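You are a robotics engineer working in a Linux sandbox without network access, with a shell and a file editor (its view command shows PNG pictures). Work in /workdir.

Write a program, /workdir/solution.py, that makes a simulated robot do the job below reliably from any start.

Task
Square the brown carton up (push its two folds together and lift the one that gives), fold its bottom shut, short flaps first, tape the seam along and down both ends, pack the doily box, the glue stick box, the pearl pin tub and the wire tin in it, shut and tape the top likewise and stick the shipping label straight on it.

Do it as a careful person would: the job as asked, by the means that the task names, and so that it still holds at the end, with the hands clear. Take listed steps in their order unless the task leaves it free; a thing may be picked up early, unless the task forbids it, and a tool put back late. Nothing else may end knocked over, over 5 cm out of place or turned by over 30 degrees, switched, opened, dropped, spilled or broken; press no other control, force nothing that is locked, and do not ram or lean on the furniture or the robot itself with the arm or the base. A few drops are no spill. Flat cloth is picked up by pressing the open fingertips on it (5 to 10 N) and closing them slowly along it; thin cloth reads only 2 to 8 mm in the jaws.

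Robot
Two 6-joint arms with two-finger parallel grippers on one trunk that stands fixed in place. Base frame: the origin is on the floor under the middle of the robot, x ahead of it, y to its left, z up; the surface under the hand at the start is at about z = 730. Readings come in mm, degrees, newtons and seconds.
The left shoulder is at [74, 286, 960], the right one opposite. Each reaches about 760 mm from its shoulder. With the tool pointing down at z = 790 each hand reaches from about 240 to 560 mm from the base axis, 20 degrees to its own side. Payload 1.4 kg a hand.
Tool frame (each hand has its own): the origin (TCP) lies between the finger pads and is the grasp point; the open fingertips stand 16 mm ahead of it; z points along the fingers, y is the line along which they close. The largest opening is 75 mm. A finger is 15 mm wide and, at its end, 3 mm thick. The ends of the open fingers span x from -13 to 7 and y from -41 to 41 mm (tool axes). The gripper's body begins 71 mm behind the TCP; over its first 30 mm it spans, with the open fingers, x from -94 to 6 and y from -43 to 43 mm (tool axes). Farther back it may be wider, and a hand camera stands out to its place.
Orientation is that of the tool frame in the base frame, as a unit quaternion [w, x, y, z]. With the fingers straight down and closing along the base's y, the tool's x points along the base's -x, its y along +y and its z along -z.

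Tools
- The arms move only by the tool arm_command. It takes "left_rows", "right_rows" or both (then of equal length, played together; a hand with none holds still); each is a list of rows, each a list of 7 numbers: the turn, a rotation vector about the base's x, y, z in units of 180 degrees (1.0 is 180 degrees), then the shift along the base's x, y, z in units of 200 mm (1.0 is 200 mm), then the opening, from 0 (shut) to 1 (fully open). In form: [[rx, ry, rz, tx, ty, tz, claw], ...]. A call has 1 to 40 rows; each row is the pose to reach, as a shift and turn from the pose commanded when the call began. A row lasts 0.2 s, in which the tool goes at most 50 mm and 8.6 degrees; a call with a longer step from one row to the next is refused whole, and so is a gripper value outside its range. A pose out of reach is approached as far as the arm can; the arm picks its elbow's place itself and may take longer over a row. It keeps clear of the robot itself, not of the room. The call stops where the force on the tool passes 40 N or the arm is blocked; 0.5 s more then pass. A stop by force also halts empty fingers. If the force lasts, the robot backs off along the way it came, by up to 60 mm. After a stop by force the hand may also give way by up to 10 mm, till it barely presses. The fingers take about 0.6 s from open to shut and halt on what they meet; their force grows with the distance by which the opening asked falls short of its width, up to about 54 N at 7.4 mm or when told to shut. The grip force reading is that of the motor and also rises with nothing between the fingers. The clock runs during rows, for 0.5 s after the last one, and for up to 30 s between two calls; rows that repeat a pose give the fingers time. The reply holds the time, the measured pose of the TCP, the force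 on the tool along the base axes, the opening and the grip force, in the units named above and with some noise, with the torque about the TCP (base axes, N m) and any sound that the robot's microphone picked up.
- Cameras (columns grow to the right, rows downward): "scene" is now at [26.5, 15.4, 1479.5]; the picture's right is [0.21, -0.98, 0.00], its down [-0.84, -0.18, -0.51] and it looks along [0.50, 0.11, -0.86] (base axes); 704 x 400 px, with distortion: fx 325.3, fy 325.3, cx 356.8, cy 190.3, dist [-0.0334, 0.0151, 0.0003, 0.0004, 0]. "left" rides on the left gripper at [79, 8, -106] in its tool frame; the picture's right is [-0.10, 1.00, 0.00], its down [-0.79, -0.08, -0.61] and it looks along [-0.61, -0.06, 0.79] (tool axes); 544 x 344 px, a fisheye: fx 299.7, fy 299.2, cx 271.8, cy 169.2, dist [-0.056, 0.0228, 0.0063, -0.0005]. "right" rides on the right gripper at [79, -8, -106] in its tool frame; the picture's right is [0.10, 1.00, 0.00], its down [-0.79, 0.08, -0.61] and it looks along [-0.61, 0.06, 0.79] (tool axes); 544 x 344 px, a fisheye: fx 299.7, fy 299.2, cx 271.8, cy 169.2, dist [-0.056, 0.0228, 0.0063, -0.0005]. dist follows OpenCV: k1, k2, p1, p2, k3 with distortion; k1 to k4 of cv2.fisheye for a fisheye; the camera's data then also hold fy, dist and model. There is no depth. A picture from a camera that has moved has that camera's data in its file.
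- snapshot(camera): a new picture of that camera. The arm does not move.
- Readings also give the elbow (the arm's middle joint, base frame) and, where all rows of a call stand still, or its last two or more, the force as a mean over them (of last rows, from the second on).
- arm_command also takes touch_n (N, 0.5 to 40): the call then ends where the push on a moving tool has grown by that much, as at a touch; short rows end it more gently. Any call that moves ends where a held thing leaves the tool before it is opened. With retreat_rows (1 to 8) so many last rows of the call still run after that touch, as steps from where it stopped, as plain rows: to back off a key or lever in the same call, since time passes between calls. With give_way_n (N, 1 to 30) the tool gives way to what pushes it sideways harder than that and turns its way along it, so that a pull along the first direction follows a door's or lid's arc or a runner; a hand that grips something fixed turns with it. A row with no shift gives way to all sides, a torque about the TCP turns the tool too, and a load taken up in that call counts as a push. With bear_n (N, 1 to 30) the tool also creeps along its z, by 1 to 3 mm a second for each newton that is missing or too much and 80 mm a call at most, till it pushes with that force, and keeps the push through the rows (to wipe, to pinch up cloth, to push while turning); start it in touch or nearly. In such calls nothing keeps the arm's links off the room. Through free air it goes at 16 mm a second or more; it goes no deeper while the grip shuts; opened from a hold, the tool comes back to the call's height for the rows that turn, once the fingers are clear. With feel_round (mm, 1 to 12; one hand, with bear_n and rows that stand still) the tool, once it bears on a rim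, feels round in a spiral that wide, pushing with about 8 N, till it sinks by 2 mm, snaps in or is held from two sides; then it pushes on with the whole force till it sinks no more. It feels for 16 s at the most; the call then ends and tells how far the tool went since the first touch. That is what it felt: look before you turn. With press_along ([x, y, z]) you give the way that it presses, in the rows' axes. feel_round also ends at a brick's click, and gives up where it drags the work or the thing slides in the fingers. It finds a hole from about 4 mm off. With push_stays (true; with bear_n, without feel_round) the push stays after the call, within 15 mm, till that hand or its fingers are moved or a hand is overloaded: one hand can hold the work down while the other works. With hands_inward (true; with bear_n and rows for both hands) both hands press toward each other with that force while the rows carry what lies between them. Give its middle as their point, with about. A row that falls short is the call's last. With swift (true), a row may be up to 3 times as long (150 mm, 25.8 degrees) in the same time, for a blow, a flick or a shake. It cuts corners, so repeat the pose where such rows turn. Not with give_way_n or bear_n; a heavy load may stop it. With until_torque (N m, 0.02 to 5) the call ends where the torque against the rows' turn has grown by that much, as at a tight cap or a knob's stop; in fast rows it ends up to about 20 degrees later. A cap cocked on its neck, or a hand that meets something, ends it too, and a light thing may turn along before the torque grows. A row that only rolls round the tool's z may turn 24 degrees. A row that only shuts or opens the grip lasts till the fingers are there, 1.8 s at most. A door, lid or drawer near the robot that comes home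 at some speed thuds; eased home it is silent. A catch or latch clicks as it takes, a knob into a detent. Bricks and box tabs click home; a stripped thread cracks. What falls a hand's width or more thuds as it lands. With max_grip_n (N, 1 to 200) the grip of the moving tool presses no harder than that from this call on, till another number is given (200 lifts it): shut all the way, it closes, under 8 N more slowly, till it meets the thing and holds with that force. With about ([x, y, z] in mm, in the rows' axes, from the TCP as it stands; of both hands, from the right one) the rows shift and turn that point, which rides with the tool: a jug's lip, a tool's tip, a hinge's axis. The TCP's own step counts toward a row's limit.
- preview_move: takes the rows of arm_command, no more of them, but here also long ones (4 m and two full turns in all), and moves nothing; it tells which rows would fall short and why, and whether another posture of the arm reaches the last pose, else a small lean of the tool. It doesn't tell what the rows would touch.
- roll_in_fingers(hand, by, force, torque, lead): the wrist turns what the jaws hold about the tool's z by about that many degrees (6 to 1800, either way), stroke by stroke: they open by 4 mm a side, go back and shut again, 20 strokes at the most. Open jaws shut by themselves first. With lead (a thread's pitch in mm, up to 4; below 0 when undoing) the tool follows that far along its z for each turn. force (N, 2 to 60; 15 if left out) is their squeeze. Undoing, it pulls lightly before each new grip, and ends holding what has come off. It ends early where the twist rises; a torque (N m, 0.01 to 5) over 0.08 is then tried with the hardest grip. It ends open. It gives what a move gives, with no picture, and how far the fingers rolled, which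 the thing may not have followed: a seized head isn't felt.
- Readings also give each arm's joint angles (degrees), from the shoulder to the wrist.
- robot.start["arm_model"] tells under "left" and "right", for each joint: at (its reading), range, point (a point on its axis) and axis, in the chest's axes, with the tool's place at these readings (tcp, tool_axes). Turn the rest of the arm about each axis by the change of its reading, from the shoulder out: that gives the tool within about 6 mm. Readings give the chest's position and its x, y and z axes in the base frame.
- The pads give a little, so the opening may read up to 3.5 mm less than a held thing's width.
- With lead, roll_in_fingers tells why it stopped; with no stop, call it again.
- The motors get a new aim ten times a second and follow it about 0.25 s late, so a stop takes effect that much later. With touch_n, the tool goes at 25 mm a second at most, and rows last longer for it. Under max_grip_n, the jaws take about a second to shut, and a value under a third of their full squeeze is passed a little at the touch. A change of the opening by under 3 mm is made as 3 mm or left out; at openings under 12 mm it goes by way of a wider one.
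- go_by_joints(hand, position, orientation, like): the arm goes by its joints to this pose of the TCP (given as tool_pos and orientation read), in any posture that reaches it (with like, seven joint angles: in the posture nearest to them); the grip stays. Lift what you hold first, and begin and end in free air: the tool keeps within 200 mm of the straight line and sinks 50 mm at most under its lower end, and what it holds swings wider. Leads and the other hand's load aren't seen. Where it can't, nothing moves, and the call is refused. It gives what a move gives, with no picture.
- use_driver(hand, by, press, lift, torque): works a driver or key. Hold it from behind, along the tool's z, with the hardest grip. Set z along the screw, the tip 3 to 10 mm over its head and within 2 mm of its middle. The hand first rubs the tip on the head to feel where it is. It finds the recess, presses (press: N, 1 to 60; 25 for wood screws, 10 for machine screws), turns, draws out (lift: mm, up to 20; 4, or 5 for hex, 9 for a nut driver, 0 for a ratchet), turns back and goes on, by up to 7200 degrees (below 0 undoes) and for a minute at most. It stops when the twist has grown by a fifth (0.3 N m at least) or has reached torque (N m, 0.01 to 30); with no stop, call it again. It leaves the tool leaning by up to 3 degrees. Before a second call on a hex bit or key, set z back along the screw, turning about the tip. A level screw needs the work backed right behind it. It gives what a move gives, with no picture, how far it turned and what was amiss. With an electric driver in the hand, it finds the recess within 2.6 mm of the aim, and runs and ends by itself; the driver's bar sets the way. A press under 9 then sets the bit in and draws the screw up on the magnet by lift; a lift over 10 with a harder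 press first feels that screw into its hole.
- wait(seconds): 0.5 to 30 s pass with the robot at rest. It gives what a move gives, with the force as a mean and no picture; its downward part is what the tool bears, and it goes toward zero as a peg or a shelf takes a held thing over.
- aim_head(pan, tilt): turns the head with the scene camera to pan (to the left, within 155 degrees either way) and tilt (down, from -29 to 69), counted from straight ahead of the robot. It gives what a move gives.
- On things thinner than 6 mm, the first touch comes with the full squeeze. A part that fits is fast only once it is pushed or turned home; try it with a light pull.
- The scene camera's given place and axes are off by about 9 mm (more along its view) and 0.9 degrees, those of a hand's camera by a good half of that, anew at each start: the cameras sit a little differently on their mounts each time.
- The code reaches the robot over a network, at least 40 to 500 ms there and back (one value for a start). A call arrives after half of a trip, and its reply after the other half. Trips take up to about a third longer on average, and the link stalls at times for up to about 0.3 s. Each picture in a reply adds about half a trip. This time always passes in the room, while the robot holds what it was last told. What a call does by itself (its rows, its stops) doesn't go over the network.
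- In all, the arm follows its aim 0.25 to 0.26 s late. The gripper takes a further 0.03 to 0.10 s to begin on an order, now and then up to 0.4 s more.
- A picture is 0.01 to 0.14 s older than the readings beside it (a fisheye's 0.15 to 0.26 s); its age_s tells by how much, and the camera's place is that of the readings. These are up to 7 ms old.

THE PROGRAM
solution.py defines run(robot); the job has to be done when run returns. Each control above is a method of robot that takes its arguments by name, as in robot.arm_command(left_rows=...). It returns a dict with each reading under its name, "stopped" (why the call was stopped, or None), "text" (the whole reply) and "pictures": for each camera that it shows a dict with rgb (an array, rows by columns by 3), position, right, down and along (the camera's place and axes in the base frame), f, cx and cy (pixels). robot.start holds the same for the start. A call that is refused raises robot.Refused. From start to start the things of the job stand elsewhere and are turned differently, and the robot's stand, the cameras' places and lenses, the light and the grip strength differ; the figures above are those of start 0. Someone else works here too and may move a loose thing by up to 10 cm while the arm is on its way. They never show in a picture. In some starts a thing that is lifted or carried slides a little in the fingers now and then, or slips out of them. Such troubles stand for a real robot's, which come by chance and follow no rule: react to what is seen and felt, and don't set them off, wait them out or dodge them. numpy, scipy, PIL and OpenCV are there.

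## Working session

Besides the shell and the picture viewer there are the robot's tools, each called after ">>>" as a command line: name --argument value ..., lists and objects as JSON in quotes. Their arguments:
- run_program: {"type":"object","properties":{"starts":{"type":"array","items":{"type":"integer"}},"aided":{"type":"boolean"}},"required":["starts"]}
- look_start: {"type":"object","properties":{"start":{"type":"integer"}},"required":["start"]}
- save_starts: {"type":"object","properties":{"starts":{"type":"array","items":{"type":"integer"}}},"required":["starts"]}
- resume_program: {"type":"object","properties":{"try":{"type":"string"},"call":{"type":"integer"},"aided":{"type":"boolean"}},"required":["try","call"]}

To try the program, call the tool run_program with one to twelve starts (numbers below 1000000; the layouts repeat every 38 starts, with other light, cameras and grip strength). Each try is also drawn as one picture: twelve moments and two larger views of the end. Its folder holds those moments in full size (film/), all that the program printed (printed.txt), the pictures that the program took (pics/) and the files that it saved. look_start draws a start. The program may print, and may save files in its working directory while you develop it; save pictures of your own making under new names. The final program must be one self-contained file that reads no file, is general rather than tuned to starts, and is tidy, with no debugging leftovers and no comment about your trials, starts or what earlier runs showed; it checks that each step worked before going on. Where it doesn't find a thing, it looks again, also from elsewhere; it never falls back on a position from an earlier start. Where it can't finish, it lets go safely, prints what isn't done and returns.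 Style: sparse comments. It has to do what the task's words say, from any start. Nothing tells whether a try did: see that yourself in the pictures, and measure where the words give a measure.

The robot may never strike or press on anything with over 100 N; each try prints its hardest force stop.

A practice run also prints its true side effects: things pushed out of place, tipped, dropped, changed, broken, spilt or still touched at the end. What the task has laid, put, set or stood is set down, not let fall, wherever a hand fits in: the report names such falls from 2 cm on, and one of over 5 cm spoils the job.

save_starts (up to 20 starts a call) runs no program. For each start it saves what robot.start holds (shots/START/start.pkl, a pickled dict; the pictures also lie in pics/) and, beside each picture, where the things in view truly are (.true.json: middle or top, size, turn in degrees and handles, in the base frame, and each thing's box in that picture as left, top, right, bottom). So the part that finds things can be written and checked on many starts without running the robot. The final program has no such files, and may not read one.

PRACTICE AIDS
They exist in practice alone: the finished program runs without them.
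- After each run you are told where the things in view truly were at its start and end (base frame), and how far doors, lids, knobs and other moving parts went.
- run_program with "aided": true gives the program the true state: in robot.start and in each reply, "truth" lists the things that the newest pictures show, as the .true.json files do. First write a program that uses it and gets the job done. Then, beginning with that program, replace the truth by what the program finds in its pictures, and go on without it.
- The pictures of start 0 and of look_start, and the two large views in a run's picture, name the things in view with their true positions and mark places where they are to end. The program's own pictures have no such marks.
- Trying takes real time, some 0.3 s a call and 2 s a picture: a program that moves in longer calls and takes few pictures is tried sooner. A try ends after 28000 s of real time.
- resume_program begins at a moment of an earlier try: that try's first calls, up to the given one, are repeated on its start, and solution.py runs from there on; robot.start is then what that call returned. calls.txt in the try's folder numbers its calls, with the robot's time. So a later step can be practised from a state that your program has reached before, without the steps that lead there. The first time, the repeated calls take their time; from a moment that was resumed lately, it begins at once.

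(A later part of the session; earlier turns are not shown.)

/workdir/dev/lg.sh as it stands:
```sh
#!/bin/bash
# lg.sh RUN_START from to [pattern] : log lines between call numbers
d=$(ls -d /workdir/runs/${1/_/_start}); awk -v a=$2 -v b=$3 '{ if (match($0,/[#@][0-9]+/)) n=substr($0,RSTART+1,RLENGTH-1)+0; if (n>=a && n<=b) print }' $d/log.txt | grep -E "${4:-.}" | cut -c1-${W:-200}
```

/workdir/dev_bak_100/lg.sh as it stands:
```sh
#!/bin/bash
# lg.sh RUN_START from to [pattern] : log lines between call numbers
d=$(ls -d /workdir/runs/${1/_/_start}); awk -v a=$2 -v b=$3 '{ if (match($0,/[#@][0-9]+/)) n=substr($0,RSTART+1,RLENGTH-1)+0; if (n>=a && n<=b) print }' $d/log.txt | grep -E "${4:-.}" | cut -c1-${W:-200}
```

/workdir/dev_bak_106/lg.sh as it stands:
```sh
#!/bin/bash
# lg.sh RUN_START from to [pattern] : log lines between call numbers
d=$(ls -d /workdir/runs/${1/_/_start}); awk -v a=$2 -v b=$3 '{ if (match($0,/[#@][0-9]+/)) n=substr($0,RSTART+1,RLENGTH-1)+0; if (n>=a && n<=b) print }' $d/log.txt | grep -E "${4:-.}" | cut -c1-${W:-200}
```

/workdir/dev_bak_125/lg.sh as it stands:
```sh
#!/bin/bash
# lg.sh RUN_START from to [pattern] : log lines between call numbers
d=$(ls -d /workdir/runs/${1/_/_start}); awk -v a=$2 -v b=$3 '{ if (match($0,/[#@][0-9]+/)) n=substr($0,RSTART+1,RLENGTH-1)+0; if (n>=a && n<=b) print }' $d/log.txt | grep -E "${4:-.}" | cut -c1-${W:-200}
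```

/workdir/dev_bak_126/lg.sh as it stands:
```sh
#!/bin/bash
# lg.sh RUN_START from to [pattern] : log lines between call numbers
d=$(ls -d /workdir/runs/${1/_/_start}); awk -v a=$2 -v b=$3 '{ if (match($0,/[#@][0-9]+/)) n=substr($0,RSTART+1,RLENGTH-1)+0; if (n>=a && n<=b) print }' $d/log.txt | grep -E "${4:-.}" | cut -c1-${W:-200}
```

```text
truly, at the end (base frame, mm): brown carton middle [484.0, -8.0, 777.0], turned -46.0 degrees; doily box middle [406.0, -54.0, 753.0], turned 134.0 degrees; brown carton inside top [432.0, -58.0, 738.0], turned -46.0 degrees; glue stick box middle [455.0, -19.0, 748.0], turned -45.0 degrees; pearl pin tub middle [437.0, -86.0, 790.0], turned -133.0 degrees; wire tin middle [387.0, -29.0, 784.0], turned 102.0 degrees; shipping label middle [521.0, 232.0, 805.0], turned -92.0 degrees; doily ruffle middle [214.0, 504.0, 769.0], turned 31.0 degrees; ribbon bow middle [320.0, 524.0, 762.0], turned 101.0 degrees; doily ruffle middle [132.0, 488.0, 769.0], turned -16.0 degrees; doily ruffle middle [280.0, 604.0, 769.0], turned -63.0 degrees; doily ruffle middle [198.0, 588.0, 769.0], turned -110.0 degrees; pick board middle [206.0, 546.0, 743.0], turned -79.0 degrees; teal tape gun middle [463.0, -465.0, 759.0], turned 56.0 degrees; brown carton back top flap middle [385.0, -110.0, 859.0], turned to 1.5 degrees (shut 90.0, open 0.0); label feeder middle [547.0, 231.0, 767.0], turned -92.0 degrees
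truly, parts that move: brown carton left wall turns from 90 (shut) to 0 (open) degrees: 2 at the start, 2 to 135 on the way, 87.8 at the end; brown carton left bottom flap turns from 90 (shut) to 0 (open) degrees: 0 at the start, -4.9 to 97.4 on the way, 89.7 at the end; brown carton left top flap turns from 90 (shut) to 0 (open) degrees: 0 at the start, -6.1 to 104.9 on the way, 60.3 at the end; brown carton front bottom flap turns from 90 (shut) to 0 (open) degrees: 0 at the start, 0 to 90.4 on the way, 89.9 at the end; brown carton front top flap turns from 90 (shut) to 0 (open) degrees: 0 at the start, -1.4 to 4.3 on the way, 1.4 at the end; brown carton back wall turns from 90 (shut) to 0 (open) degrees: 178 at the start, 45 to 178 on the way, 92.2 at the end; brown carton back bottom flap turns from 90 (shut) to 0 (open) degrees: 0 at the start, -1.3 to 90.3 on the way, 89.9 at the end; brown carton right bottom flap turns from 90 (shut) to 0 (open) degrees: -0 at the start, -0 to 158.2 on the way, 89.7 at the end
@268 taped [1.0, 1.0, 1.0] 0.3s
!! #409 Upset a flap doesn't give way fold:236<shut:293
!! #427 Stuck the carton doesn't stand as it should standing:71<shut_flaps:147
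STUCK in 11 folding the top shut c[484, -8, 777] y-46 t90 bbf=90 fbf=90 lbf=90 ltf=60 lw=88 rbf=90 rtf=63 | doily -24,-16,23 y0 t3 | glue -15,43,18 y1 t0 | pearl 21,-16,60 y-87 t89 | wire -55,-13,54 y-32 t3

start 4029: the program ran to its end; ended at 985 s after 545 calls; force stops 0; side effects: none; picture: runs/132_start4029/film.png
truly, at the start (base frame, mm): brown carton middle [374.0, -62.0, 732.0], turned -79.0 degrees; doily box middle [421.0, 171.0, 746.0], turned 13.0 degrees; brown carton inside top [335.0, -69.0, 803.0], turned -79.0 degrees; glue stick box middle [384.0, 356.0, 741.0], turned 84.0 degrees; pearl pin tub middle [769.0, -385.0, 747.0], turned 51.0 degrees; wire tin middle [683.0, -338.0, 743.0], turned -94.0 degrees; shipping label middle [549.0, 273.0, 805.0], turned -90.0 degrees; brown carton left wall middle [369.0, -32.0, 738.0], turned to 2.0 degrees (shut 90.0, open 0.0); brown carton left bottom flap middle [293.0, -47.0, 738.0], turned to 0.0 degrees (shut 90.0, open 0.0); brown carton left top flap middle [445.0, -17.0, 738.0], turned to 0.0 degrees (shut 90.0, open 0.0); brown carton front bottom flap middle [294.0, -77.0, 732.0], turned to 0.0 degrees (shut 90.0, open 0.0); brown carton front top flap middle [454.0, -46.0, 732.0], turned to 0.0 degrees (shut 90.0, open 0.0); teal tape gun middle [507.0, -485.0, 759.0], turned 21.0 degrees; brown carton back bottom flap middle [321.0, -215.0, 741.0], turned to 0.0 degrees (shut 90.0, open 0.0); label feeder middle [575.0, 273.0, 767.0], turned -90.0 degrees; brown carton back wall middle [401.0, -199.0, 741.0], turned to 178.0 degrees (shut 90.0, open 0.0)
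truly, at the end (base frame, mm): brown carton middle [477.0, -7.0, 777.0], turned -50.0 degrees; shipping label middle [403.0, -65.0, 825.0], turned -139.0 degrees; doily ruffle middle [285.0, 504.0, 769.0], turned 31.0 degrees; doily ruffle middle [202.0, 488.0, 769.0], turned -16.0 degrees; ribbon bow middle [390.0, 524.0, 762.0], turned 101.0 degrees; doily ruffle middle [268.0, 588.0, 769.0], turned -110.0 degrees; doily ruffle middle [186.0, 572.0, 769.0], turned -157.0 degrees; pick board middle [277.0, 546.0, 743.0], turned -79.0 degrees; doily ruffle middle [351.0, 604.0, 769.0], turned -63.0 degrees; teal tape gun middle [503.0, -486.0, 759.0], turned 22.0 degrees; label feeder middle [575.0, 272.0, 767.0], turned -90.0 degrees; brown carton back wall middle [372.0, -105.0, 777.0], turned to 92.7 degrees (shut 90.0, open 0.0); brown carton back top flap middle [399.0, -82.0, 823.0], turned to 90.1 degrees (shut 90.0, open 0.0); brown carton right top flap middle [466.0, -107.0, 819.0], turned to 89.8 degrees (shut 90.0, open 0.0); brown carton right wall middle [491.0, -133.0, 777.0], turned to 87.3 degrees (shut 90.0, open 0.0)
truly, parts that move: brown carton left wall turns from 90 (shut) to 0 (open) degrees: 2 at the start, 2 to 135 on the way, 87.3 at the end; brown carton left bottom flap turns from 90 (shut) to 0 (open) degrees: 0 at the start, -5.1 to 96.9 on the way, 89.7 at the end; brown carton left top flap turns from 90 (shut) to 0 (open) degrees: 0 at the start, -5.2 to 95.4 on the way, 89.8 at the end; brown carton front bottom flap turns from 90 (shut) to 0 (open) degrees: 0 at the start, -0.4 to 90.5 on the way, 90 at the end; brown carton front top flap turns from 90 (shut) to 0 (open) degrees: 0 at the start, -1.4 to 90.3 on the way, 90.2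 at the end; brown carton back bottom flap turns from 90 (shut) to 0 (open) degrees: 0 at the start, -1.4 to 90.3 on the way, 90 at the end; brown carton back wall turns from 90 (shut) to 0 (open) degrees: 178 at the start, 45 to 178 on the way, 92.7 at the end; brown carton back top flap turns from 90 (shut) to 0 (open) degrees: 0 at the start, -0.5 to 90.3 on the way, 90.1 at the end
@267 taped [1.0, 1.0, 1.0] 0.4s
!! #296 Upset the glue stick box has moved confirm:132<take:56
@493 taped [1.0, 1.0, 1.0] 0.3s
  ~ label 0.0 1.0043282548476453
== done call 545 t984 c[477, -7, 777] y-50 t90 bbf=90 btf=90 fbf=90 ftf=90 lbf=90 ltf=90 lw=87 rbf=90 rtf=90 | doily -21,-9,23 y5 t0 | glue -19,50,18 y5 t0 | pearl 5,-2,56 y62 t0 | wire -56,-7,52 y18 t0 | shipping -7,-22,95 y-89 t0

start 4030: the program ran to its end; ended at 1063 s after 538 calls; force stops 0; side effects: none; picture: runs/132_start4030/film.png
truly, at the start (base frame, mm): brown carton middle [386.0, 0.0, 732.0], turned -88.0 degrees; doily box middle [496.0, 194.0, 746.0], turned -64.0 degrees; brown carton inside top [347.0, -1.0, 803.0], turned -88.0 degrees; glue stick box middle [346.0, 247.0, 741.0], turned -36.0 degrees; pearl pin tub middle [630.0, -142.0, 747.0], turned 127.0 degrees; wire tin middle [788.0, -315.0, 743.0], turned 159.0 degrees; shipping label middle [539.0, 330.0, 805.0], turned -91.0 degrees; doily ruffle middle [285.0, 574.0, 769.0], turned 31.0 degrees; ribbon bow middle [390.0, 595.0, 762.0], turned 101.0 degrees; doily ruffle middle [202.0, 558.0, 769.0], turned -16.0 degrees; doily ruffle middle [268.0, 659.0, 769.0], turned -110.0 degrees; doily ruffle middle [351.0, 675.0, 769.0], turned -63.0 degrees; pick board middle [277.0, 617.0, 743.0], turned -79.0 degrees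; doily ruffle middle [186.0, 643.0, 769.0], turned -157.0 degrees; teal tape gun middle [497.0, -400.0, 759.0], turned 16.0 degrees; label feeder middle [565.0, 330.0, 767.0], turned -91.0 degrees
truly, at the end (base frame, mm): brown carton middle [471.0, -1.0, 777.0], turned -50.0 degrees; brown carton inside top [417.0, -47.0, 738.0], turned -50.0 degrees; glue stick box middle [440.0, -11.0, 748.0], turned -49.0 degrees; shipping label middle [400.0, -58.0, 826.0], turned -140.0 degrees; doily ruffle middle [202.0, 558.0, 769.0], turned -16.0 degrees; doily ruffle middle [285.0, 574.0, 769.0], turned 31.0 degrees; ribbon bow middle [390.0, 595.0, 762.0], turned 101.0 degrees; doily ruffle middle [186.0, 643.0, 769.0], turned -157.0 degrees; doily ruffle middle [268.0, 659.0, 769.0], turned -110.0 degrees; pick board middle [277.0, 617.0, 743.0], turned -79.0 degrees; teal tape gun middle [496.0, -402.0, 759.0], turned 16.0 degrees; doily ruffle middle [351.0, 675.0, 769.0], turned -63.0 degrees; label feeder middle [565.0, 330.0, 767.0], turned -91.0 degrees; brown carton back wall middle [366.0, -98.0, 777.0], turned to 92.7 degrees (shut 90.0, open 0.0); brown carton back top flap middle [393.0, -75.0, 823.0], turned to 90.1 degrees (shut 90.0, open 0.0); brown carton right top flap middle [460.0, -101.0, 819.0], turned to 89.9 degrees (shut 90.0, open 0.0)
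truly, parts that move: brown carton right bottom flap turns from 90 (shut) to 0 (open) degrees: -0 at the start, -0 to 158.9 on the way, 89.7 at the end; brown carton left wall turns from 90 (shut) to 0 (open) degrees: 2 at the start, 2 to 135 on the way, 87.3 at the end; brown carton left bottom flap turns from 90 (shut) to 0 (open) degrees: 0 at the start, -5.4 to 99 on the way, 89.7 at the end; brown carton left top flap turns from 90 (shut) to 0 (open) degrees: 0 at the start, -5.3 to 97.6 on the way, 89.9 at the end; brown carton front bottom flap turns from 90 (shut) to 0 (open) degrees: 0 at the start, -0.5 to 90.4 on the way, 90 at the end; brown carton front top flap turns from 90 (shut) to 0 (open) degrees: 0 at the start, -1.3 to 90.4 on the way, 90.2 at the end; brown carton back wall turns from 90 (shut) to 0 (open) degrees: 178 at the start, 45 to 178 on the way, 92.7 at the end; brown carton back bottom flap turns from 90 (shut) to 0 (open) degrees: 0 at the start, -1.4 to 90.3 on the way, 90 at the end
@256 taped [1.0, 1.0, 1.0] 0.4s
!! #285 Upset the glue stick box has moved confirm:132<take:56
  #303 stow:179<pack:235 {'touch_n': 8} L [384.   39.2 772.1] F[-1.9  1.4  2.7] o39.3   {'the left forearm leant on something, up to 6 N': ''}
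  #304 stow:183<pack:235 {'max_grip_n': 200} L [386.2  38.2 771.3] F[-0.9  1.8  2.1] o48.4   {'the left forearm leant on something, up to 6 N': ''}
  #305 stow:185<pack:235  L [360.6  18.8 949.1] F[ 2.6 -2.4  1.2] o48.4   {'the left forearm leant on something, up to 5 N': ''}
@482 taped [1.0, 1.0, 1.0] 0.3s
  ~ label -1.7098159790039062 1.013734995383195
== done call 538 t1063 c[471, -1, 777] y-50 t90 bbf=90 btf=90 fbf=90 ftf=90 lbf=90 ltf=90 lw=87 rbf=90 rtf=90 | doily -22,-9,23 y6 t0 | glue -16,41,18 y1 t0 | pearl 7,-2,56 y-78 t0 | wire -55,-8,52 y16 t0 | shipping -5,-19,96 y-90 t0

start 4031: the program ran to its end; ended at 1000 s after 570 calls; force stops 0; side effects: none; picture: runs/132_start4031/film.png
truly, at the start (base frame, mm): doily box middle [642.0, 86.0, 746.0], turned -51.0 degrees; brown carton inside top [388.0, 114.0, 803.0], turned -124.0 degrees; glue stick box middle [723.0, 376.0, 741.0], turned -149.0 degrees; pearl pin tub middle [433.0, -229.0, 747.0], turned -12.0 degrees; wire tin middle [445.0, -408.0, 743.0], turned 155.0 degrees; shipping label middle [781.0, 204.0, 805.0], turned -135.0 degrees; brown carton left bottom flap middle [374.0, 160.0, 738.0], turned to 0.0 degrees (shut 90.0, open 0.0); brown carton back wall middle [343.0, -24.0, 741.0], turned to 178.0 degrees (shut 90.0, open 0.0); brown carton front bottom flap middle [354.0, 137.0, 732.0], turned to 0.0 degrees (shut 90.0, open 0.0); brown carton back top flap middle [410.0, -70.0, 741.0], turned to 0.0 degrees (shut 90.0, open 0.0); brown carton left wall middle [438.0, 117.0, 738.0], turned to 2.0 degrees (shut 90.0, open 0.0); brown carton back bottom flap middle [275.0, 21.0, 741.0], turned to 0.0 degrees (shut 90.0, open 0.0); brown carton left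 top flap middle [502.0, 73.0, 738.0], turned to 0.0 degrees (shut 90.0, open 0.0); brown carton front top flap middle [488.0, 46.0, 732.0], turned to 0.0 degrees (shut 90.0, open 0.0); teal tape gun middle [215.0, -301.0, 759.0], turned -24.0 degrees; leaflet middle [714.0, -214.0, 863.0], turned -124.0 degrees
truly, at the end (base frame, mm): brown carton middle [464.0, -21.0, 777.0], turned -59.0 degrees; brown carton inside top [403.0, -58.0, 738.0], turned -59.0 degrees; shipping label middle [385.0, -65.0, 825.0], turned -148.0 degrees; teal tape gun middle [374.0, -362.0, 759.0], turned 63.0 degrees; brown carton right top flap middle [437.0, -119.0, 819.0], turned to 89.9 degrees (shut 90.0, open 0.0); brown carton right wall middle [456.0, -148.0, 777.0], turned to 87.3 degrees (shut 90.0, open 0.0); brown carton back wall middle [344.0, -100.0, 777.0], turned to 92.7 degrees (shut 90.0, open 0.0); brown carton back top flap middle [375.0, -82.0, 823.0], turned to 90.1 degrees (shut 90.0, open 0.0); brown carton left wall middle [352.0, 26.0, 777.0], turned to 87.3 degrees (shut 90.0, open 0.0)
truly, parts that move: brown carton left bottom flap turns from 90 (shut) to 0 (open) degrees: 0 at the start, -5 to 101.9 on the way, 89.7 at the end; brown carton back wall turns from 90 (shut) to 0 (open) degrees: 178 at the start, 45 to 178 on the way, 92.7 at the end; brown carton front bottom flap turns from 90 (shut) to 0 (open) degrees: 0 at the start, 0 to 90.4 on the way, 90 at the end; brown carton back top flap turns from 90 (shut) to 0 (open) degrees: 0 at the start, -1.5 to 90.3 on the way, 90.1 at the end; brown carton left wall turns from 90 (shut) to 0 (open) degrees: 2 at the start, 2 to 135 on the way, 87.3 at the end; brown carton back bottom flap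 turns from 90 (shut) to 0 (open) degrees: 0 at the start, -1.5 to 90.4 on the way, 90 at the end; brown carton left top flap turns from 90 (shut) to 0 (open) degrees: 0 at the start, -5.2 to 97.8 on the way, 89.9 at the end; brown carton front top flap turns from 90 (shut) to 0 (open) degrees: 0 at the start, -3.3 to 90.3 on the way, 90.2 at the end
  #148 fold:231<shut:280  L [396.9  30.2 917.5] F[-4.9  4.7  5.3] o60.5 R [ 404.8 -142.5  942.6] F[-0.8 -2.7  0. ] o2.5   {'left hand out of reach, approached as far as the arm can': 'row 4 (row 4: the arm would meet the other arm; short by 4.0 mm and 2.0 degrees)'}
@308 taped [1.01, 1.0, 1.0] 0.4s
@531 taped [1.0, 1.0, 1.0] 0.3s
  ~ label -1.5074310302734375 1.0058864265927978
== done call 570 t1000 c[464, -21, 777] y-59 t90 bbf=90 btf=90 fbf=90 ftf=90 lbf=90 ltf=90 lw=87 rbf=90 rtf=90 | doily -17,-1,23 y7 t0 | glue 6,59,18 y7 t0 | pearl 9,6,56 y-15 t0 | wire -47,-3,52 y24 t0 | shipping -6,-19,95 y-89 t0

start 4032: the program ran to its end; ended at 1273 s after 684 calls; force stops 1, the hardest at 40 N; side effects: none; picture: runs/132_start4032/film.png
truly, at the start (base frame, mm): brown carton middle [386.0, -143.0, 732.0], turned -83.0 degrees; doily box middle [390.0, 85.0, 746.0], turned -10.0 degrees; brown carton inside top [346.0, -148.0, 803.0], turned -83.0 degrees; glue stick box middle [331.0, 309.0, 741.0], turned 155.0 degrees; pearl pin tub middle [602.0, -252.0, 747.0], turned 42.0 degrees; wire tin middle [658.0, -312.0, 743.0], turned -84.0 degrees; shipping label middle [562.0, 288.0, 805.0], turned -84.0 degrees; ribbon bow middle [355.0, 559.0, 762.0], turned 101.0 degrees; doily ruffle middle [249.0, 539.0, 769.0], turned 31.0 degrees; brown carton back bottom flap middle [323.0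, -292.0, 741.0], turned to 0.0 degrees (shut 90.0, open 0.0); brown carton back wall middle [403.0, -282.0, 741.0], turned to 178.0 degrees (shut 90.0, open 0.0); doily ruffle middle [316.0, 639.0, 769.0], turned -63.0 degrees; brown carton front bottom flap middle [305.0, -154.0, 732.0], turned to 0.0 degrees (shut 90.0, open 0.0); brown carton left bottom flap middle [305.0, -123.0, 738.0], turned to 0.0 degrees (shut 90.0, open 0.0); doily ruffle middle [233.0, 623.0, 769.0], turned -110.0 degrees; doily ruffle middle [167.0, 523.0, 769.0], turned -16.0 degrees
truly, at the end (base frame, mm): brown carton middle [482.0, -18.0, 777.0], turned -53.0 degrees; glue stick box middle [446.0, -22.0, 748.0], turned 131.0 degrees; shipping label middle [407.0, -75.0, 826.0], turned -143.0 degrees; doily ruffle middle [249.0, 539.0, 769.0], turned 31.0 degrees; doily ruffle middle [167.0, 523.0, 769.0], turned -16.0 degrees; ribbon bow middle [355.0, 559.0, 762.0], turned 101.0 degrees; doily ruffle middle [233.0, 623.0, 769.0], turned -110.0 degrees; pick board middle [241.0, 581.0, 743.0], turned -79.0 degrees; doily ruffle middle [316.0, 639.0, 769.0], turned -63.0 degrees; doily ruffle middle [151.0, 607.0, 769.0], turned -157.0 degrees; teal tape gun middle [472.0, -451.0, 759.0], turned 18.0 degrees; label feeder middle [588.0, 291.0, 767.0], turned -84.0 degrees; brown carton back wall middle [371.0, -110.0, 777.0], turned to 92.7 degrees (shut 90.0, open 0.0); brown carton back top flap middle [399.0, -88.0, 823.0], turned to 90.2 degrees (shut 90.0, open 0.0); brown carton right top flap middle [465.0, -118.0, 819.0], turned to 89.9 degrees (shut 90.0, open 0.0); brown carton right wall middle [488.0, -145.0, 777.0], turned to 87.3 degrees (shut 90.0, open 0.0)
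truly, parts that move: brown carton back bottom flap turns from 90 (shut) to 0 (open) degrees: 0 at the start, -1.3 to 90.3 on the way, 90 at the end; brown carton back wall turns from 90 (shut) to 0 (open) degrees: 178 at the start, 45 to 178 on the way, 92.7 at the end; brown carton front bottom flap turns from 90 (shut) to 0 (open) degrees: 0 at the start, 0 to 90.4 on the way, 90 at the end; brown carton left bottom flap turns from 90 (shut) to 0 (open) degrees: 0 at the start, -5.4 to 94.8 on the way, 89.7 at the end; brown carton left wall turns from 90 (shut) to 0 (open) degrees: 2 at the start, 2 to 135 on the way, 87.3 at the end; brown carton left top flap turns from 90 (shut) to 0 (open) degrees: 0 at the start, -5.8 to 95.3 on the way, 89.9 at the end; brown carton front top flap turns from 90 (shut) to 0 (open) degrees: 0 at the start, -1.3 to 90.3 on the way, 90.2 at the end; brown carton back top flap turns from 90 (shut) to 0 (open) degrees: 0 at the start, -1.2 to 90.3 on the way, 90.2 at the end
@269 taped [1.0, 1.0, 1.0] 0.4s
  #439 tape:179<tape_seam:190  R [ 576.8 -277.8 1047.1] F[-2.9  0.  -1.9] o0.0  stopped in row 23 (left hand): the force on the tool passed its limit at 40 N (the readings are from after the stop); the commanded pose is now the measured one {'stops so far': '1, the hardest at 40 N'}
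!! #439 Upset stopped in row 23 (left hand): the force on the tool passed its limit at 40 N (the readings are from after the tape:179<tape_seam:190
  #474 take_gun:94<park:168  R [ 579.7 -490.4  830.8] F[-0.8 -0.5 -2. ] o0.0  stopped in row 5 (right hand): the held thing left the tool; the commanded pose is now the measured one {'stops so far': '1, the hardest at 40 N'}
!! #474 Upset stopped in row 5 (right hand): the held thing left the tool; the commanded pose is now the measured one take_gun:94<park:168
  #489 carry_gun:110<park:169  R [ 550.8 -490.8  830.6] F[ 0.2  0.1 -0.7] o0.0  stopped in row 5 (right hand): the held thing left the tool; the commanded pose is now the measured one {'stops so far': '1, the hardest at 40 N'}
!! #489 Upset stopped in row 5 (right hand): the held thing left the tool; the commanded pose is now the measured one carry_gun:110<park:169
!! #559 Upset the tape doesn't unwind tape:191<tape_seam:190
@634 taped [1.0, 1.0, 1.0] 0.3s
  ~ label -1.7534027099609375 1.0002308402585411
== done call 684 t1272 c[482, -18, 777] y-53 t90 bbf=90 btf=90 fbf=90 ftf=90 lbf=90 ltf=90 lw=87 rbf=90 rtf=90 | doily -14,-9,22 y7 t3 | glue -22,41,18 y4 t0 | pearl 13,0,54 y-30 t3 | wire -42,-7,53 y15 t3 | shipping -3,-23,96 y-90 t0

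start 4033: the program ran to its end; ended at 1165 s after 581 calls; force stops 0; side effects: none; picture: runs/132_start4033/film.png
truly, at the start (base frame, mm): brown carton middle [319.0, -80.0, 732.0], turned -51.0 degrees; doily box middle [430.0, 112.0, 746.0], turned -31.0 degrees; brown carton inside top [289.0, -105.0, 803.0], turned -51.0 degrees; glue stick box middle [284.0, 119.0, 741.0], turned -145.0 degrees; pearl pin tub middle [593.0, -295.0, 747.0], turned -167.0 degrees; wire tin middle [653.0, -371.0, 743.0], turned -29.0 degrees; shipping label middle [567.0, 284.0, 805.0], turned -113.0 degrees; brown carton left top flap middle [361.0, -8.0, 738.0], turned to 0.0 degrees (shut 90.0, open 0.0); brown carton front top flap middle [383.0, -29.0, 732.0], turned to 0.0 degrees (shut 90.0, open 0.0); brown carton left wall middle [301.0, -57.0, 738.0], turned to 2.0 degrees (shut 90.0, open 0.0); brown carton left bottom flap middle [240.0, -105.0, 738.0], turned to 0.0 degrees (shut 90.0, open 0.0); teal tape gun middle [436.0, -485.0, 759.0], turned 21.0 degrees; brown carton front bottom flap middle [256.0, -131.0, 732.0], turned to 0.0 degrees (shut 90.0, open 0.0); brown carton back top flap middle [471.0, -137.0, 741.0], turned to 0.0 degrees (shut 90.0, open 0.0); brown carton back bottom flap middle [344.0, -240.0, 741.0], turned to 0.0 degrees (shut 90.0, open 0.0); brown carton back wall middle [408.0, -189.0, 741.0], turned to 178.0 degrees (shut 90.0, open 0.0)
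truly, at the end (base frame, mm): brown carton middle [474.0, -9.0, 777.0], turned -51.0 degrees; shipping label middle [400.0, -66.0, 825.0], turned -141.0 degrees; doily ruffle middle [214.0, 504.0, 769.0], turned 31.0 degrees; ribbon bow middle [320.0, 524.0, 762.0], turned 101.0 degrees; doily ruffle middle [132.0, 488.0, 769.0], turned -16.0 degrees; doily ruffle middle [280.0, 604.0, 769.0], turned -63.0 degrees; doily ruffle middle [198.0, 588.0, 769.0], turned -110.0 degrees; pick board middle [206.0, 546.0, 743.0], turned -79.0 degrees; teal tape gun middle [435.0, -486.0, 759.0], turned 21.0 degrees; doily ruffle middle [115.0, 572.0, 769.0], turned -157.0 degrees; brown carton back wall middle [367.0, -105.0, 777.0], turned to 92.7 degrees (shut 90.0, open 0.0); label feeder middle [591.0, 274.0, 767.0], turned -113.0 degrees; brown carton back top flap middle [395.0, -82.0, 823.0], turned to 90.1 degrees (shut 90.0, open 0.0); brown carton right top flap middle [462.0, -109.0, 819.0], turned to 90.9 degrees (shut 90.0, open 0.0); brown carton right wall middle [485.0, -136.0, 777.0], turned to 87.3 degrees (shut 90.0, open 0.0)
truly, parts that move: brown carton left top flap turns from 90 (shut) to 0 (open) degrees: 0 at the start, -5.4 to 96.8 on the way, 89.8 at the end; brown carton front top flap turns from 90 (shut) to 0 (open) degrees: 0 at the start, -1.8 to 90.4 on the way, 90.2 at the end; brown carton left wall turns from 90 (shut) to 0 (open) degrees: 2 at the start, 2 to 135 on the way, 87.3 at the end; brown carton left bottom flap turns from 90 (shut) to 0 (open) degrees: 0 at the start, -5.2 to 98.1 on the way, 89.7 at the end; brown carton front bottom flap turns from 90 (shut) to 0 (open) degrees: 0 at the start, 0 to 90.5 on the way, 90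 at the end; brown carton back top flap turns from 90 (shut) to 0 (open) degrees: 0 at the start, -1.7 to 90.4 on the way, 90.1 at the end; brown carton back bottom flap turns from 90 (shut) to 0 (open) degrees: 0 at the start, -1.4 to 90.4 on the way, 90 at the end; brown carton back wall turns from 90 (shut) to 0 (open) degrees: 178 at the start, 45 to 178 on the way, 92.7 at the end
!! #249 Upset the tape gun has moved confirm:132<take_gun:81
@315 taped [1.0, 1.0, 1.0] 0.3s
  #352 stow:179<pack:235 {'touch_n': 8} L [385.8  27.  765.2] F[-0.8  1.1  2.1] o39.2   {'the left forearm leant on something, up to 5 N': ''}
  #353 stow:183<pack:235 {'max_grip_n': 200} L [386.8  25.9 764.4] F[-0.6  0.3  1.9] o48.2   {'the left forearm leant on something, up to 6 N': ''}
  #354 stow:185<pack:235  L [365.5   3.7 947.3] F[ 1.9 -3.3  0.8] o48.2   {'the left forearm leant on something, up to 6 N': ''}
@529 taped [1.0, 1.0, 1.0] 0.3s
  ~ label -1.0809173583984375 1.0099838411819022
== done call 581 t1164 c[474, -9, 777] y-51 t90 bbf=90 btf=90 fbf=90 ftf=90 lbf=90 ltf=90 lw=87 rbf=90 rtf=91 | doily -18,-8,23 y6 t0 | glue -11,50,18 y4 t0 | pearl 6,-2,56 y-56 t0 | wire -52,-7,52 y-31 t0 | shipping -6,-22,95 y-90 t0

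start 4034: the program ran to its end; ended at 1216 s after 563 calls; force stops 0; side effects: none; picture: runs/132_start4034/film.png
truly, at the start (base frame, mm): brown carton middle [428.0, -118.0, 732.0], turned -79.0 degrees; doily box middle [341.0, 159.0, 746.0], turned 22.0 degrees; brown carton inside top [389.0, -125.0, 803.0], turned -79.0 degrees; glue stick box middle [407.0, 292.0, 741.0], turned -25.0 degrees; pearl pin tub middle [703.0, -320.0, 747.0], turned -118.0 degrees; wire tin middle [748.0, -397.0, 743.0], turned -61.0 degrees; shipping label middle [580.0, 295.0, 805.0], turned -113.0 degrees; doily ruffle middle [285.0, 504.0, 769.0], turned 31.0 degrees; ribbon bow middle [390.0, 524.0, 762.0], turned 101.0 degrees; doily ruffle middle [351.0, 604.0, 769.0], turned -63.0 degrees; doily ruffle middle [268.0, 588.0, 769.0], turned -110.0 degrees; doily ruffle middle [202.0, 488.0, 769.0], turned -16.0 degrees; pick board middle [277.0, 546.0, 743.0], turned -79.0 degrees; doily ruffle middle [186.0, 572.0, 769.0], turned -157.0 degrees; teal tape gun middle [497.0, -482.0, 759.0], turned 16.0 degrees; brown carton right bottom flap middle [385.0, -300.0, 734.0], turned to -0.0 degrees (shut 90.0, open 0.0)
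truly, at the end (base frame, mm): brown carton middle [478.0, -19.0, 777.0], turned -52.0 degrees; shipping label middle [406.0, -76.0, 825.0], turned -143.0 degrees; doily ruffle middle [285.0, 504.0, 769.0], turned 31.0 degrees; doily ruffle middle [202.0, 488.0, 769.0], turned -16.0 degrees; ribbon bow middle [390.0, 524.0, 762.0], turned 101.0 degrees; doily ruffle middle [268.0, 588.0, 769.0], turned -110.0 degrees; doily ruffle middle [186.0, 572.0, 769.0], turned -157.0 degrees; pick board middle [277.0, 546.0, 743.0], turned -79.0 degrees; doily ruffle middle [351.0, 604.0, 769.0], turned -63.0 degrees; teal tape gun middle [495.0, -484.0, 759.0], turned 15.0 degrees; brown carton back wall middle [369.0, -112.0, 777.0], turned to 92.7 degrees (shut 90.0, open 0.0); label feeder middle [603.0, 285.0, 767.0], turned -113.0 degrees; brown carton back top flap middle [397.0, -90.0, 823.0], turned to 90.1 degrees (shut 90.0, open 0.0); brown carton right top flap middle [463.0, -119.0, 819.0], turned to 90.8 degrees (shut 90.0, open 0.0); brown carton right wall middle [486.0, -146.0, 777.0], turned to 87.3 degrees (shut 90.0, open 0.0)
truly, parts that move: brown carton right bottom flap turns from 90 (shut) to 0 (open) degrees: -0 at the start, -0 to 161.8 on the way, 89.7 at the end; brown carton back bottom flap turns from 90 (shut) to 0 (open) degrees: 0 at the start, -1.3 to 90.4 on the way, 90 at the end; brown carton left wall turns from 90 (shut) to 0 (open) degrees: 2 at the start, 2 to 135 on the way, 87.3 at the end; brown carton left top flap turns from 90 (shut) to 0 (open) degrees: 0 at the start, -5.4 to 96.7 on the way, 89.8 at the end; brown carton left bottom flap turns from 90 (shut) to 0 (open) degrees: 0 at the start, -5.1 to 99.1 on the way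, 89.7 at the end; brown carton front top flap turns from 90 (shut) to 0 (open) degrees: 0 at the start, -1.4 to 90.3 on the way, 90.2 at the end; brown carton front bottom flap turns from 90 (shut) to 0 (open) degrees: 0 at the start, 0 to 90.6 on the way, 90 at the end; brown carton back wall turns from 90 (shut) to 0 (open) degrees: 178 at the start, 45 to 178 on the way, 92.7 at the end
@273 taped [1.0, 1.0, 1.0] 0.3s
  #347 stow:175<pack:235  R [ 462.5 -313.2  944.7] F[-3.1 -0.5 -0.3] o30.2  stopped in row 6 (right hand): the held thing left the tool; the commanded pose is now the measured one 
!! #347 Upset stopped in row 6 (right hand): the held thing left the tool; the commanded pose is now the measured one stow:175<pack:235
@511 taped [1.0, 1.0, 1.0] 0.3s
  ~ label -1.54815673828125 1.00317405355494
== done call 563 t1216 c[478, -19, 777] y-52 t90 bbf=90 btf=90 fbf=90 ftf=90 lbf=90 ltf=90 lw=87 rbf=90 rtf=91 | doily -18,-9,23 y5 t0 | glue 7,52,18 y4 t0 | pearl 8,-2,56 y-32 t0 | wire -51,-7,52 y-61 t0 | shipping -3,-20,95 y89 t0
```

```bash
cd /workdir/dev; grep "^==" ../runs/132_start4028/log.txt | cut -c1-250; W=230 ./lg.sh 132_4028 355 412
```

```text
== 0 finding the things call 0 t0 | c[324, -78, 732] y-70 t0 lw=2
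== 1 squaring the carton up call 66 t78 | c[324, -78, 732] y-70 t0 lw=2
== 2 standing the carton up call 96 t144 | c[372, -23, 732] y-83 t0 lw=82
== 3 folding the bottom shut call 109 t170 | c[348, -100, 846] y-45 t90 lw=77
== 4 getting the tape gun ready call 146 t240 | c[364, -115, 846] y-45 t90 bbf=50 fbf=53 lbf=89 lw=87 rbf=90
== 5 taping the bottom call 206 t339 | c[364, -115, 846] y-45 t90 bbf=50 fbf=53 lbf=89 lw=87 rbf=90
== 6 turning the carton over call 268 t469 | c[363, -118, 846] y-44 t90 bbf=90 fbf=90 ftf=2 lbf=90 lw=87 rbf=90
== 7 packing the glue stick box call 292 t521 | c[405, 46, 777] y-45 t90 bbf=90 fbf=90 lbf=90 lw=87 rbf=90
== 8 packing the doily box call 312 t556 | c[405, 46, 777] y-45 t90 bbf=90 fbf=90 lbf=90 lw=87 rbf=90 | glue -17,41,18 y0 t0
== 9 packing the wire tin call 332 t592 | c[405, 46, 777] y-45 t90 bbf=90 fbf=90 lbf=90 lw=87 rbf=90 | doily -24,-15,23 y0 t3 | glue -17,43,18 y1 t0
== 10 packing the pearl pin tub call 353 t628 | c[405, 46, 777] y-45 t90 bbf=90 fbf=90 lbf=90 lw=87 rbf=90 | doily -25,-15,23 y0 t0 | glue -17,43,18 y1 t0 | wire -61,-13,52 y-32 t0
== 11 folding the top shut call 373 t666 | c[405, 46, 777] y-45 t90 bbf=90 fbf=90 lbf=90 lw=87 rbf=90 | doily -25,-15,23 y0 t0 | glue -17,43,18 y1 t0 | pearl -1,-12,56 y78 t0 | wire -61,-13,52 y-32 t0
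@355 locate pearl pin tub worth 0.91 [ 554.6 -286.3    0. ] err [3.6 5.7] 0.0 0.0s
  #356 take:55<pack:234  R [ 553.6 -292.6  805.4] F[-1.1 -0.1  1.5] o75.0   
  #357 view:37<confirm:123 {'seconds': 0.5} L [ 282.4  408.  1005.1] F[-0.2  0.3  0.7] o75.0 R [ 553.5 -292.6  805.5] F[-0.3  0.3  0.3] o75.0   
@358 confirm pearl pin tub  err [3.5 5. ] 0.0
  #359 take:60<pack:234 {'touch_n': 12} R [ 552.  -293.5  758.1] F[-0.9  0.9  1.1] o75.0   
  #360 take:64<pack:234 {'max_grip_n': 7} R [ 552.  -293.8  756.2] F[0.6 0.6 0.6] o50.8   
  #361 take:65<pack:234 {'max_grip_n': 18} R [ 551.5 -293.3  755.8] F[-4.9 -1.  -0.2] o50.5   
  #362 take:71<pack:234  R [ 551.2 -292.8  779.8] F[ 0.5  0.2 -1.5] o50.5   
  #363 stow:175<pack:235  R [360.7 -12.5 949.8] F[3.3 1.6 0.4] o50.5   
@364 expect [-0.8 -0.6  1. ] c[405, 46, 777] y-45 t90 bbf=90 fbf=90 lbf=90 lw=87 rbf=90
  #365 stow:177<pack:235  R [353.  -17.4 844.5] F[0.4 0.4 0.5] o50.5   
  #366 stow:179<pack:235 {'touch_n': 8} R [350.5 -20.1 797.3] F[-2.1 -1.9  4.4] o50.5   
  #367 stow:183<pack:235 {'max_grip_n': 200} R [350.5 -20.  797.3] F[-1.1  0.   1.5] o60.5   
  #368 stow:185<pack:235  R [358.9  -9.7 948.1] F[3.1 1.2 1. ] o60.5   
  #369 packed:190<pack:236  R [334.6  17.2 944.7] F[ 0.4 -0.6 -1. ] o75.0   
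  #370 view:37<packed:191 {'seconds': 0.5} L [ 282.4  407.9 1005.1] F[0.  0.6 0.5] o75.0 R [334.6  17.2 944.8] F[0.1 0.2 0.2] o75.0   
  #372 packed:192<pack:236  R [ 270.4 -436.   994. ] F[-1.2  0.8 -1.6] o75.0   
@373 packed True 0.1s
== 11 folding the top shut call 373 t666 | c[405, 46, 777] y-45 t90 bbf=90 fbf=90 lbf=90 lw=87 rbf=90 | doily -25,-15,23 y0 t0 | glue -17,43,18 y1 t0 | pearl -1,-12,56 y78 t0 | wire -61,-13,52 y-32 t0
@374 carton [362.1  -1.4] -44.2 skew 92.0 [1.  3.  2.  4.2] agree 0.87 err [5.3 5.8] 0.8 -0.8 | c[405, 46, 777] y-45 t90 bbf=90 fbf=90 lbf=90 lw=87 rbf=90 0.2s
  #375 go:322<carry:328  L [263.9  88.1 968.1] F[0.4 0.9 1.3] o0.0 R [ 458.7 -108.9  964.3] F[-3.7 -0.9 -0.6] o0.0   
@376 expect [-2.1 -0.9  0.8] c[405, 46, 777] y-45 t90 bbf=90 fbf=90 lbf=90 lw=87 rbf=90
  #377 go:322<carry:330  L [266.4  85.7 797.4] F[-0.3  0.9  1.1] o0.0 R [ 453.1 -102.4  795.3] F[-0.6  0.1  0.2] o0.0   
  #378 go:322<carry:331  L [284.1  72.4 800.6] F[-7.7  6.8 -1.2] o0.0 R [435.5 -87.2 793.5] F[ 8.4 -6.3 -0.3] o0.0   
  #379 go:322<carry:332  L [350.7  20.3 802.1] F[-10.3   9.9   2. ] o0.0 R [ 503.3 -135.4  797.2] F[ 3.3 -6.   3.1] o0.0   
  #380 go:322<carry:333  L [339.5  34.3 797.7] F[ 1.2 -0.5 -0.2] o0.0 R [ 520.3 -153.1  795.3] F[-5.1  1.4  2.7] o0.0   
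  #381 go:322<carry:334  L [337.4  41.1 968.9] F[-0.3 -0.5 -1.9] o0.0 R [ 529.2 -160.4  962.4] F[-0.9  0.1 -0.7] o0.0   
  #382 standing:78<shut_flaps:147  L [ 281.  406. 1004.] F[1.9 1.1 0.7] o0.0 R [ 270.  -435.6  997.3] F[ 0.6 -1.2  1.7] o0.0   
@385 carton [433.2 -58.5] -45.0 skew 92.7 [ 4.   3.  -2.   4.2] agree 0.87 err [6.3 5.8] 1.0 -0.1 | c[476, -12, 777] y-46 t90 bbf=90 fbf=90 lbf=90 lw=87 rbf=90 0.1s
  #386 crease_right:249<shut:272  L [357.9   3.3 937.1] F[-2.   2.  -0.4] o70.0 R [ 546.1 -189.3  942.7] F[-4.6 -0.8 -2.4] o70.0   
@387 expect [-0.2  0.2 -0.4] c[476, -12, 777] y-46 t90 bbf=90 fbf=90 lbf=90 lw=87 rbf=90
  #388 arrive:69<crease_right:251  L [356.8   1.1 868. ] F[-0.3 -0.1  1.4] o70.0 R [ 548.3 -187.2  874.5] F[0.2 0.1 0.8] o70.0   
  #389 crease_right:252<shut:272 {'max_grip_n': 200} L [356.    3.  867.5] F[0.5 0.6 1.3] o2.5   
  #390 fold:231<crease_right:257  L [357.3   3.2 868. ] F[-2.   1.5  0.3] o2.5 R [ 505.8 -154.1  872.7] F[ 2.8 -2.9  2.6] o69.5   
  ~ fold right False 28 -6 [1.2 0.2 0.4] [ 2.8 -2.9  2.6]
  #391 fold:231<crease_right:257  L [355.9   2.8 868. ] F[-1.3  1.6  0.4] o2.5 R [ 501.4 -150.   864.4] F[ 2.6 -1.9  4.9] o69.8   
  ~ fold right False 45 -6 [-0.1 -0.2  0.4] [ 2.6 -1.9  4.9]
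  #392 fold:231<crease_right:257  L [355.7   4.3 867.5] F[-0.4  1.5  0.6] o2.5 R [ 491.1 -140.7  816.8] F[-0.3 -2.5 14.3] o70.0   
  ~ fold right False 110 -7 [-0.4  1.3 -0.2] [-0.3 -2.5 14.3]
  #393 crease_right:258<shut:272 {'max_grip_n': 200} R [ 483.6 -134.5  809.4] F[-5.3 -8.5 32.3] o43.0   
  #394 crease_right:259<shut:272 {'seconds': 1.5} L [355.8   4.1 867.5] F[ 2.4 -1.  -0.2] o2.5 R [ 484.  -134.8  809.4] F[-5.8 -8.8 32.3] o41.5   
  #395 crease_right:260<shut:272  R [ 504.6 -147.7  921.4] F[ 0.  0. -1.] o70.0   
  #396 arrive:69<crease_right:261  R [ 425.  -160.4  865. ] F[-0.2  0.2  1.9] o70.0   
  #397 crease_right:262<shut:272 {'max_grip_n': 200} R [ 421.5 -164.5  864. ] F[-1.3  0.3  2. ] o2.5   
  #398 crease_right:263<shut:272 {'max_grip_n': 200} L [355.2   4.9 868.3] F[-0.4  0.7 -0.2] o39.8   
  #399 crease_right:264<shut:272  L [356.9   7.  920.5] F[-1.1  0.  -1.1] o39.8   
  #400 arrive:69<shut:279  L [369.7  66.2 884.7] F[0.3 0.3 1.3] o60.8   
  #401 fold:231<shut:280  L [395.1  34.  875. ] F[-5.9  5.3  1.9] o60.8 R [ 423.9 -161.9  864.6] F[ 2.7 -2.9 -0.6] o2.5   
  ~ fold left False 28 5 [0.1 1.2 0.5] [-5.9  5.3  1.9]
  #402 fold:231<shut:280  L [406.2  22.  867.6] F[-5.6  4.6  1.7] o60.8 R [ 425.2 -162.9  863.9] F[-0.7 -3.2  0.3] o2.5   
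  ~ fold left False 45 11 [ 1.4  0.2 -0.1] [-5.6  4.6  1.7]
  #403 fold:231<shut:280  L [419.9   8.2 836.7] F[-1.   3.5  5.9] o60.8 R [ 425.4 -164.6  864.3] F[ 2.  -1.   0.3] o2.5   
  ~ fold left False 92 26 [ 1.6 -1.5  0.4] [-1.   3.5  5.9]
  #404 shut:281<shut_flaps:147 {'max_grip_n': 200} R [ 425.  -164.5  864.6] F[ 1.8  0.8 -0.6] o39.5   
  #405 shut:282<shut_flaps:147  R [ 424.6 -163.5  921.8] F[-2.3 -2.2 -0.4] o39.5   
  #406 shut:291<shut_flaps:147  R [ 337.3 -184.8  916.9] F[0.8 0.  0.8] o74.5   
  #407 arrive:69<shut:292  R [ 291.2 -118.3  848.4] F[ 0.9 -0.2  1.2] o74.5   
  #408 fold:231<shut:293  L [433.9   9.1 832.9] F[ 7.6 11.6  1.5] o62.0 R [328.1 -81.6 846.6] F[-12.2 -13.7  11.8] o74.0   
  ~ fold right True 28 11 [13.6  1.4 -3.9] [-12.2 -13.7  11.8]
  #409 fold:231<shut:293  L [445.1  14.6 833.3] F[ 5.9 11.8 -1.4] o62.0 R [333.4 -71.2 828.5] F[-10.   -7.4   4.7] o74.0   
  ~ fold right True 45 34 [24.6  7.  -3.8] [-10.   -7.4   4.7]
!! #409 Upset a flap doesn't give way fold:236<shut:293
  #410 withdraw:26<attempt:18 {'seconds': 1.5} L [445.2  14.4 833.4] F[ 8.9 11.7 -1.3] o62.0 R [333.4 -71.2 828.5] F[-9.8 -8.4  5.5] o74.0   
  #411 withdraw:37<attempt:18 {'max_grip_n': 200} L [446.2  15.  833.6] F[-2.1  1.3  2.5] o73.8 R [331.8 -71.9 829.1] F[ 1.1 -0.5 -0.8] o74.5   
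  #412 withdraw:38<attempt:18  L [441.3  16.5 885.6] F[ 4.1 -2.5 -0.9] o73.5 R [322.7 -82.5 876.8] F[ 0.1  0.7 -0.6] o74.5   
```

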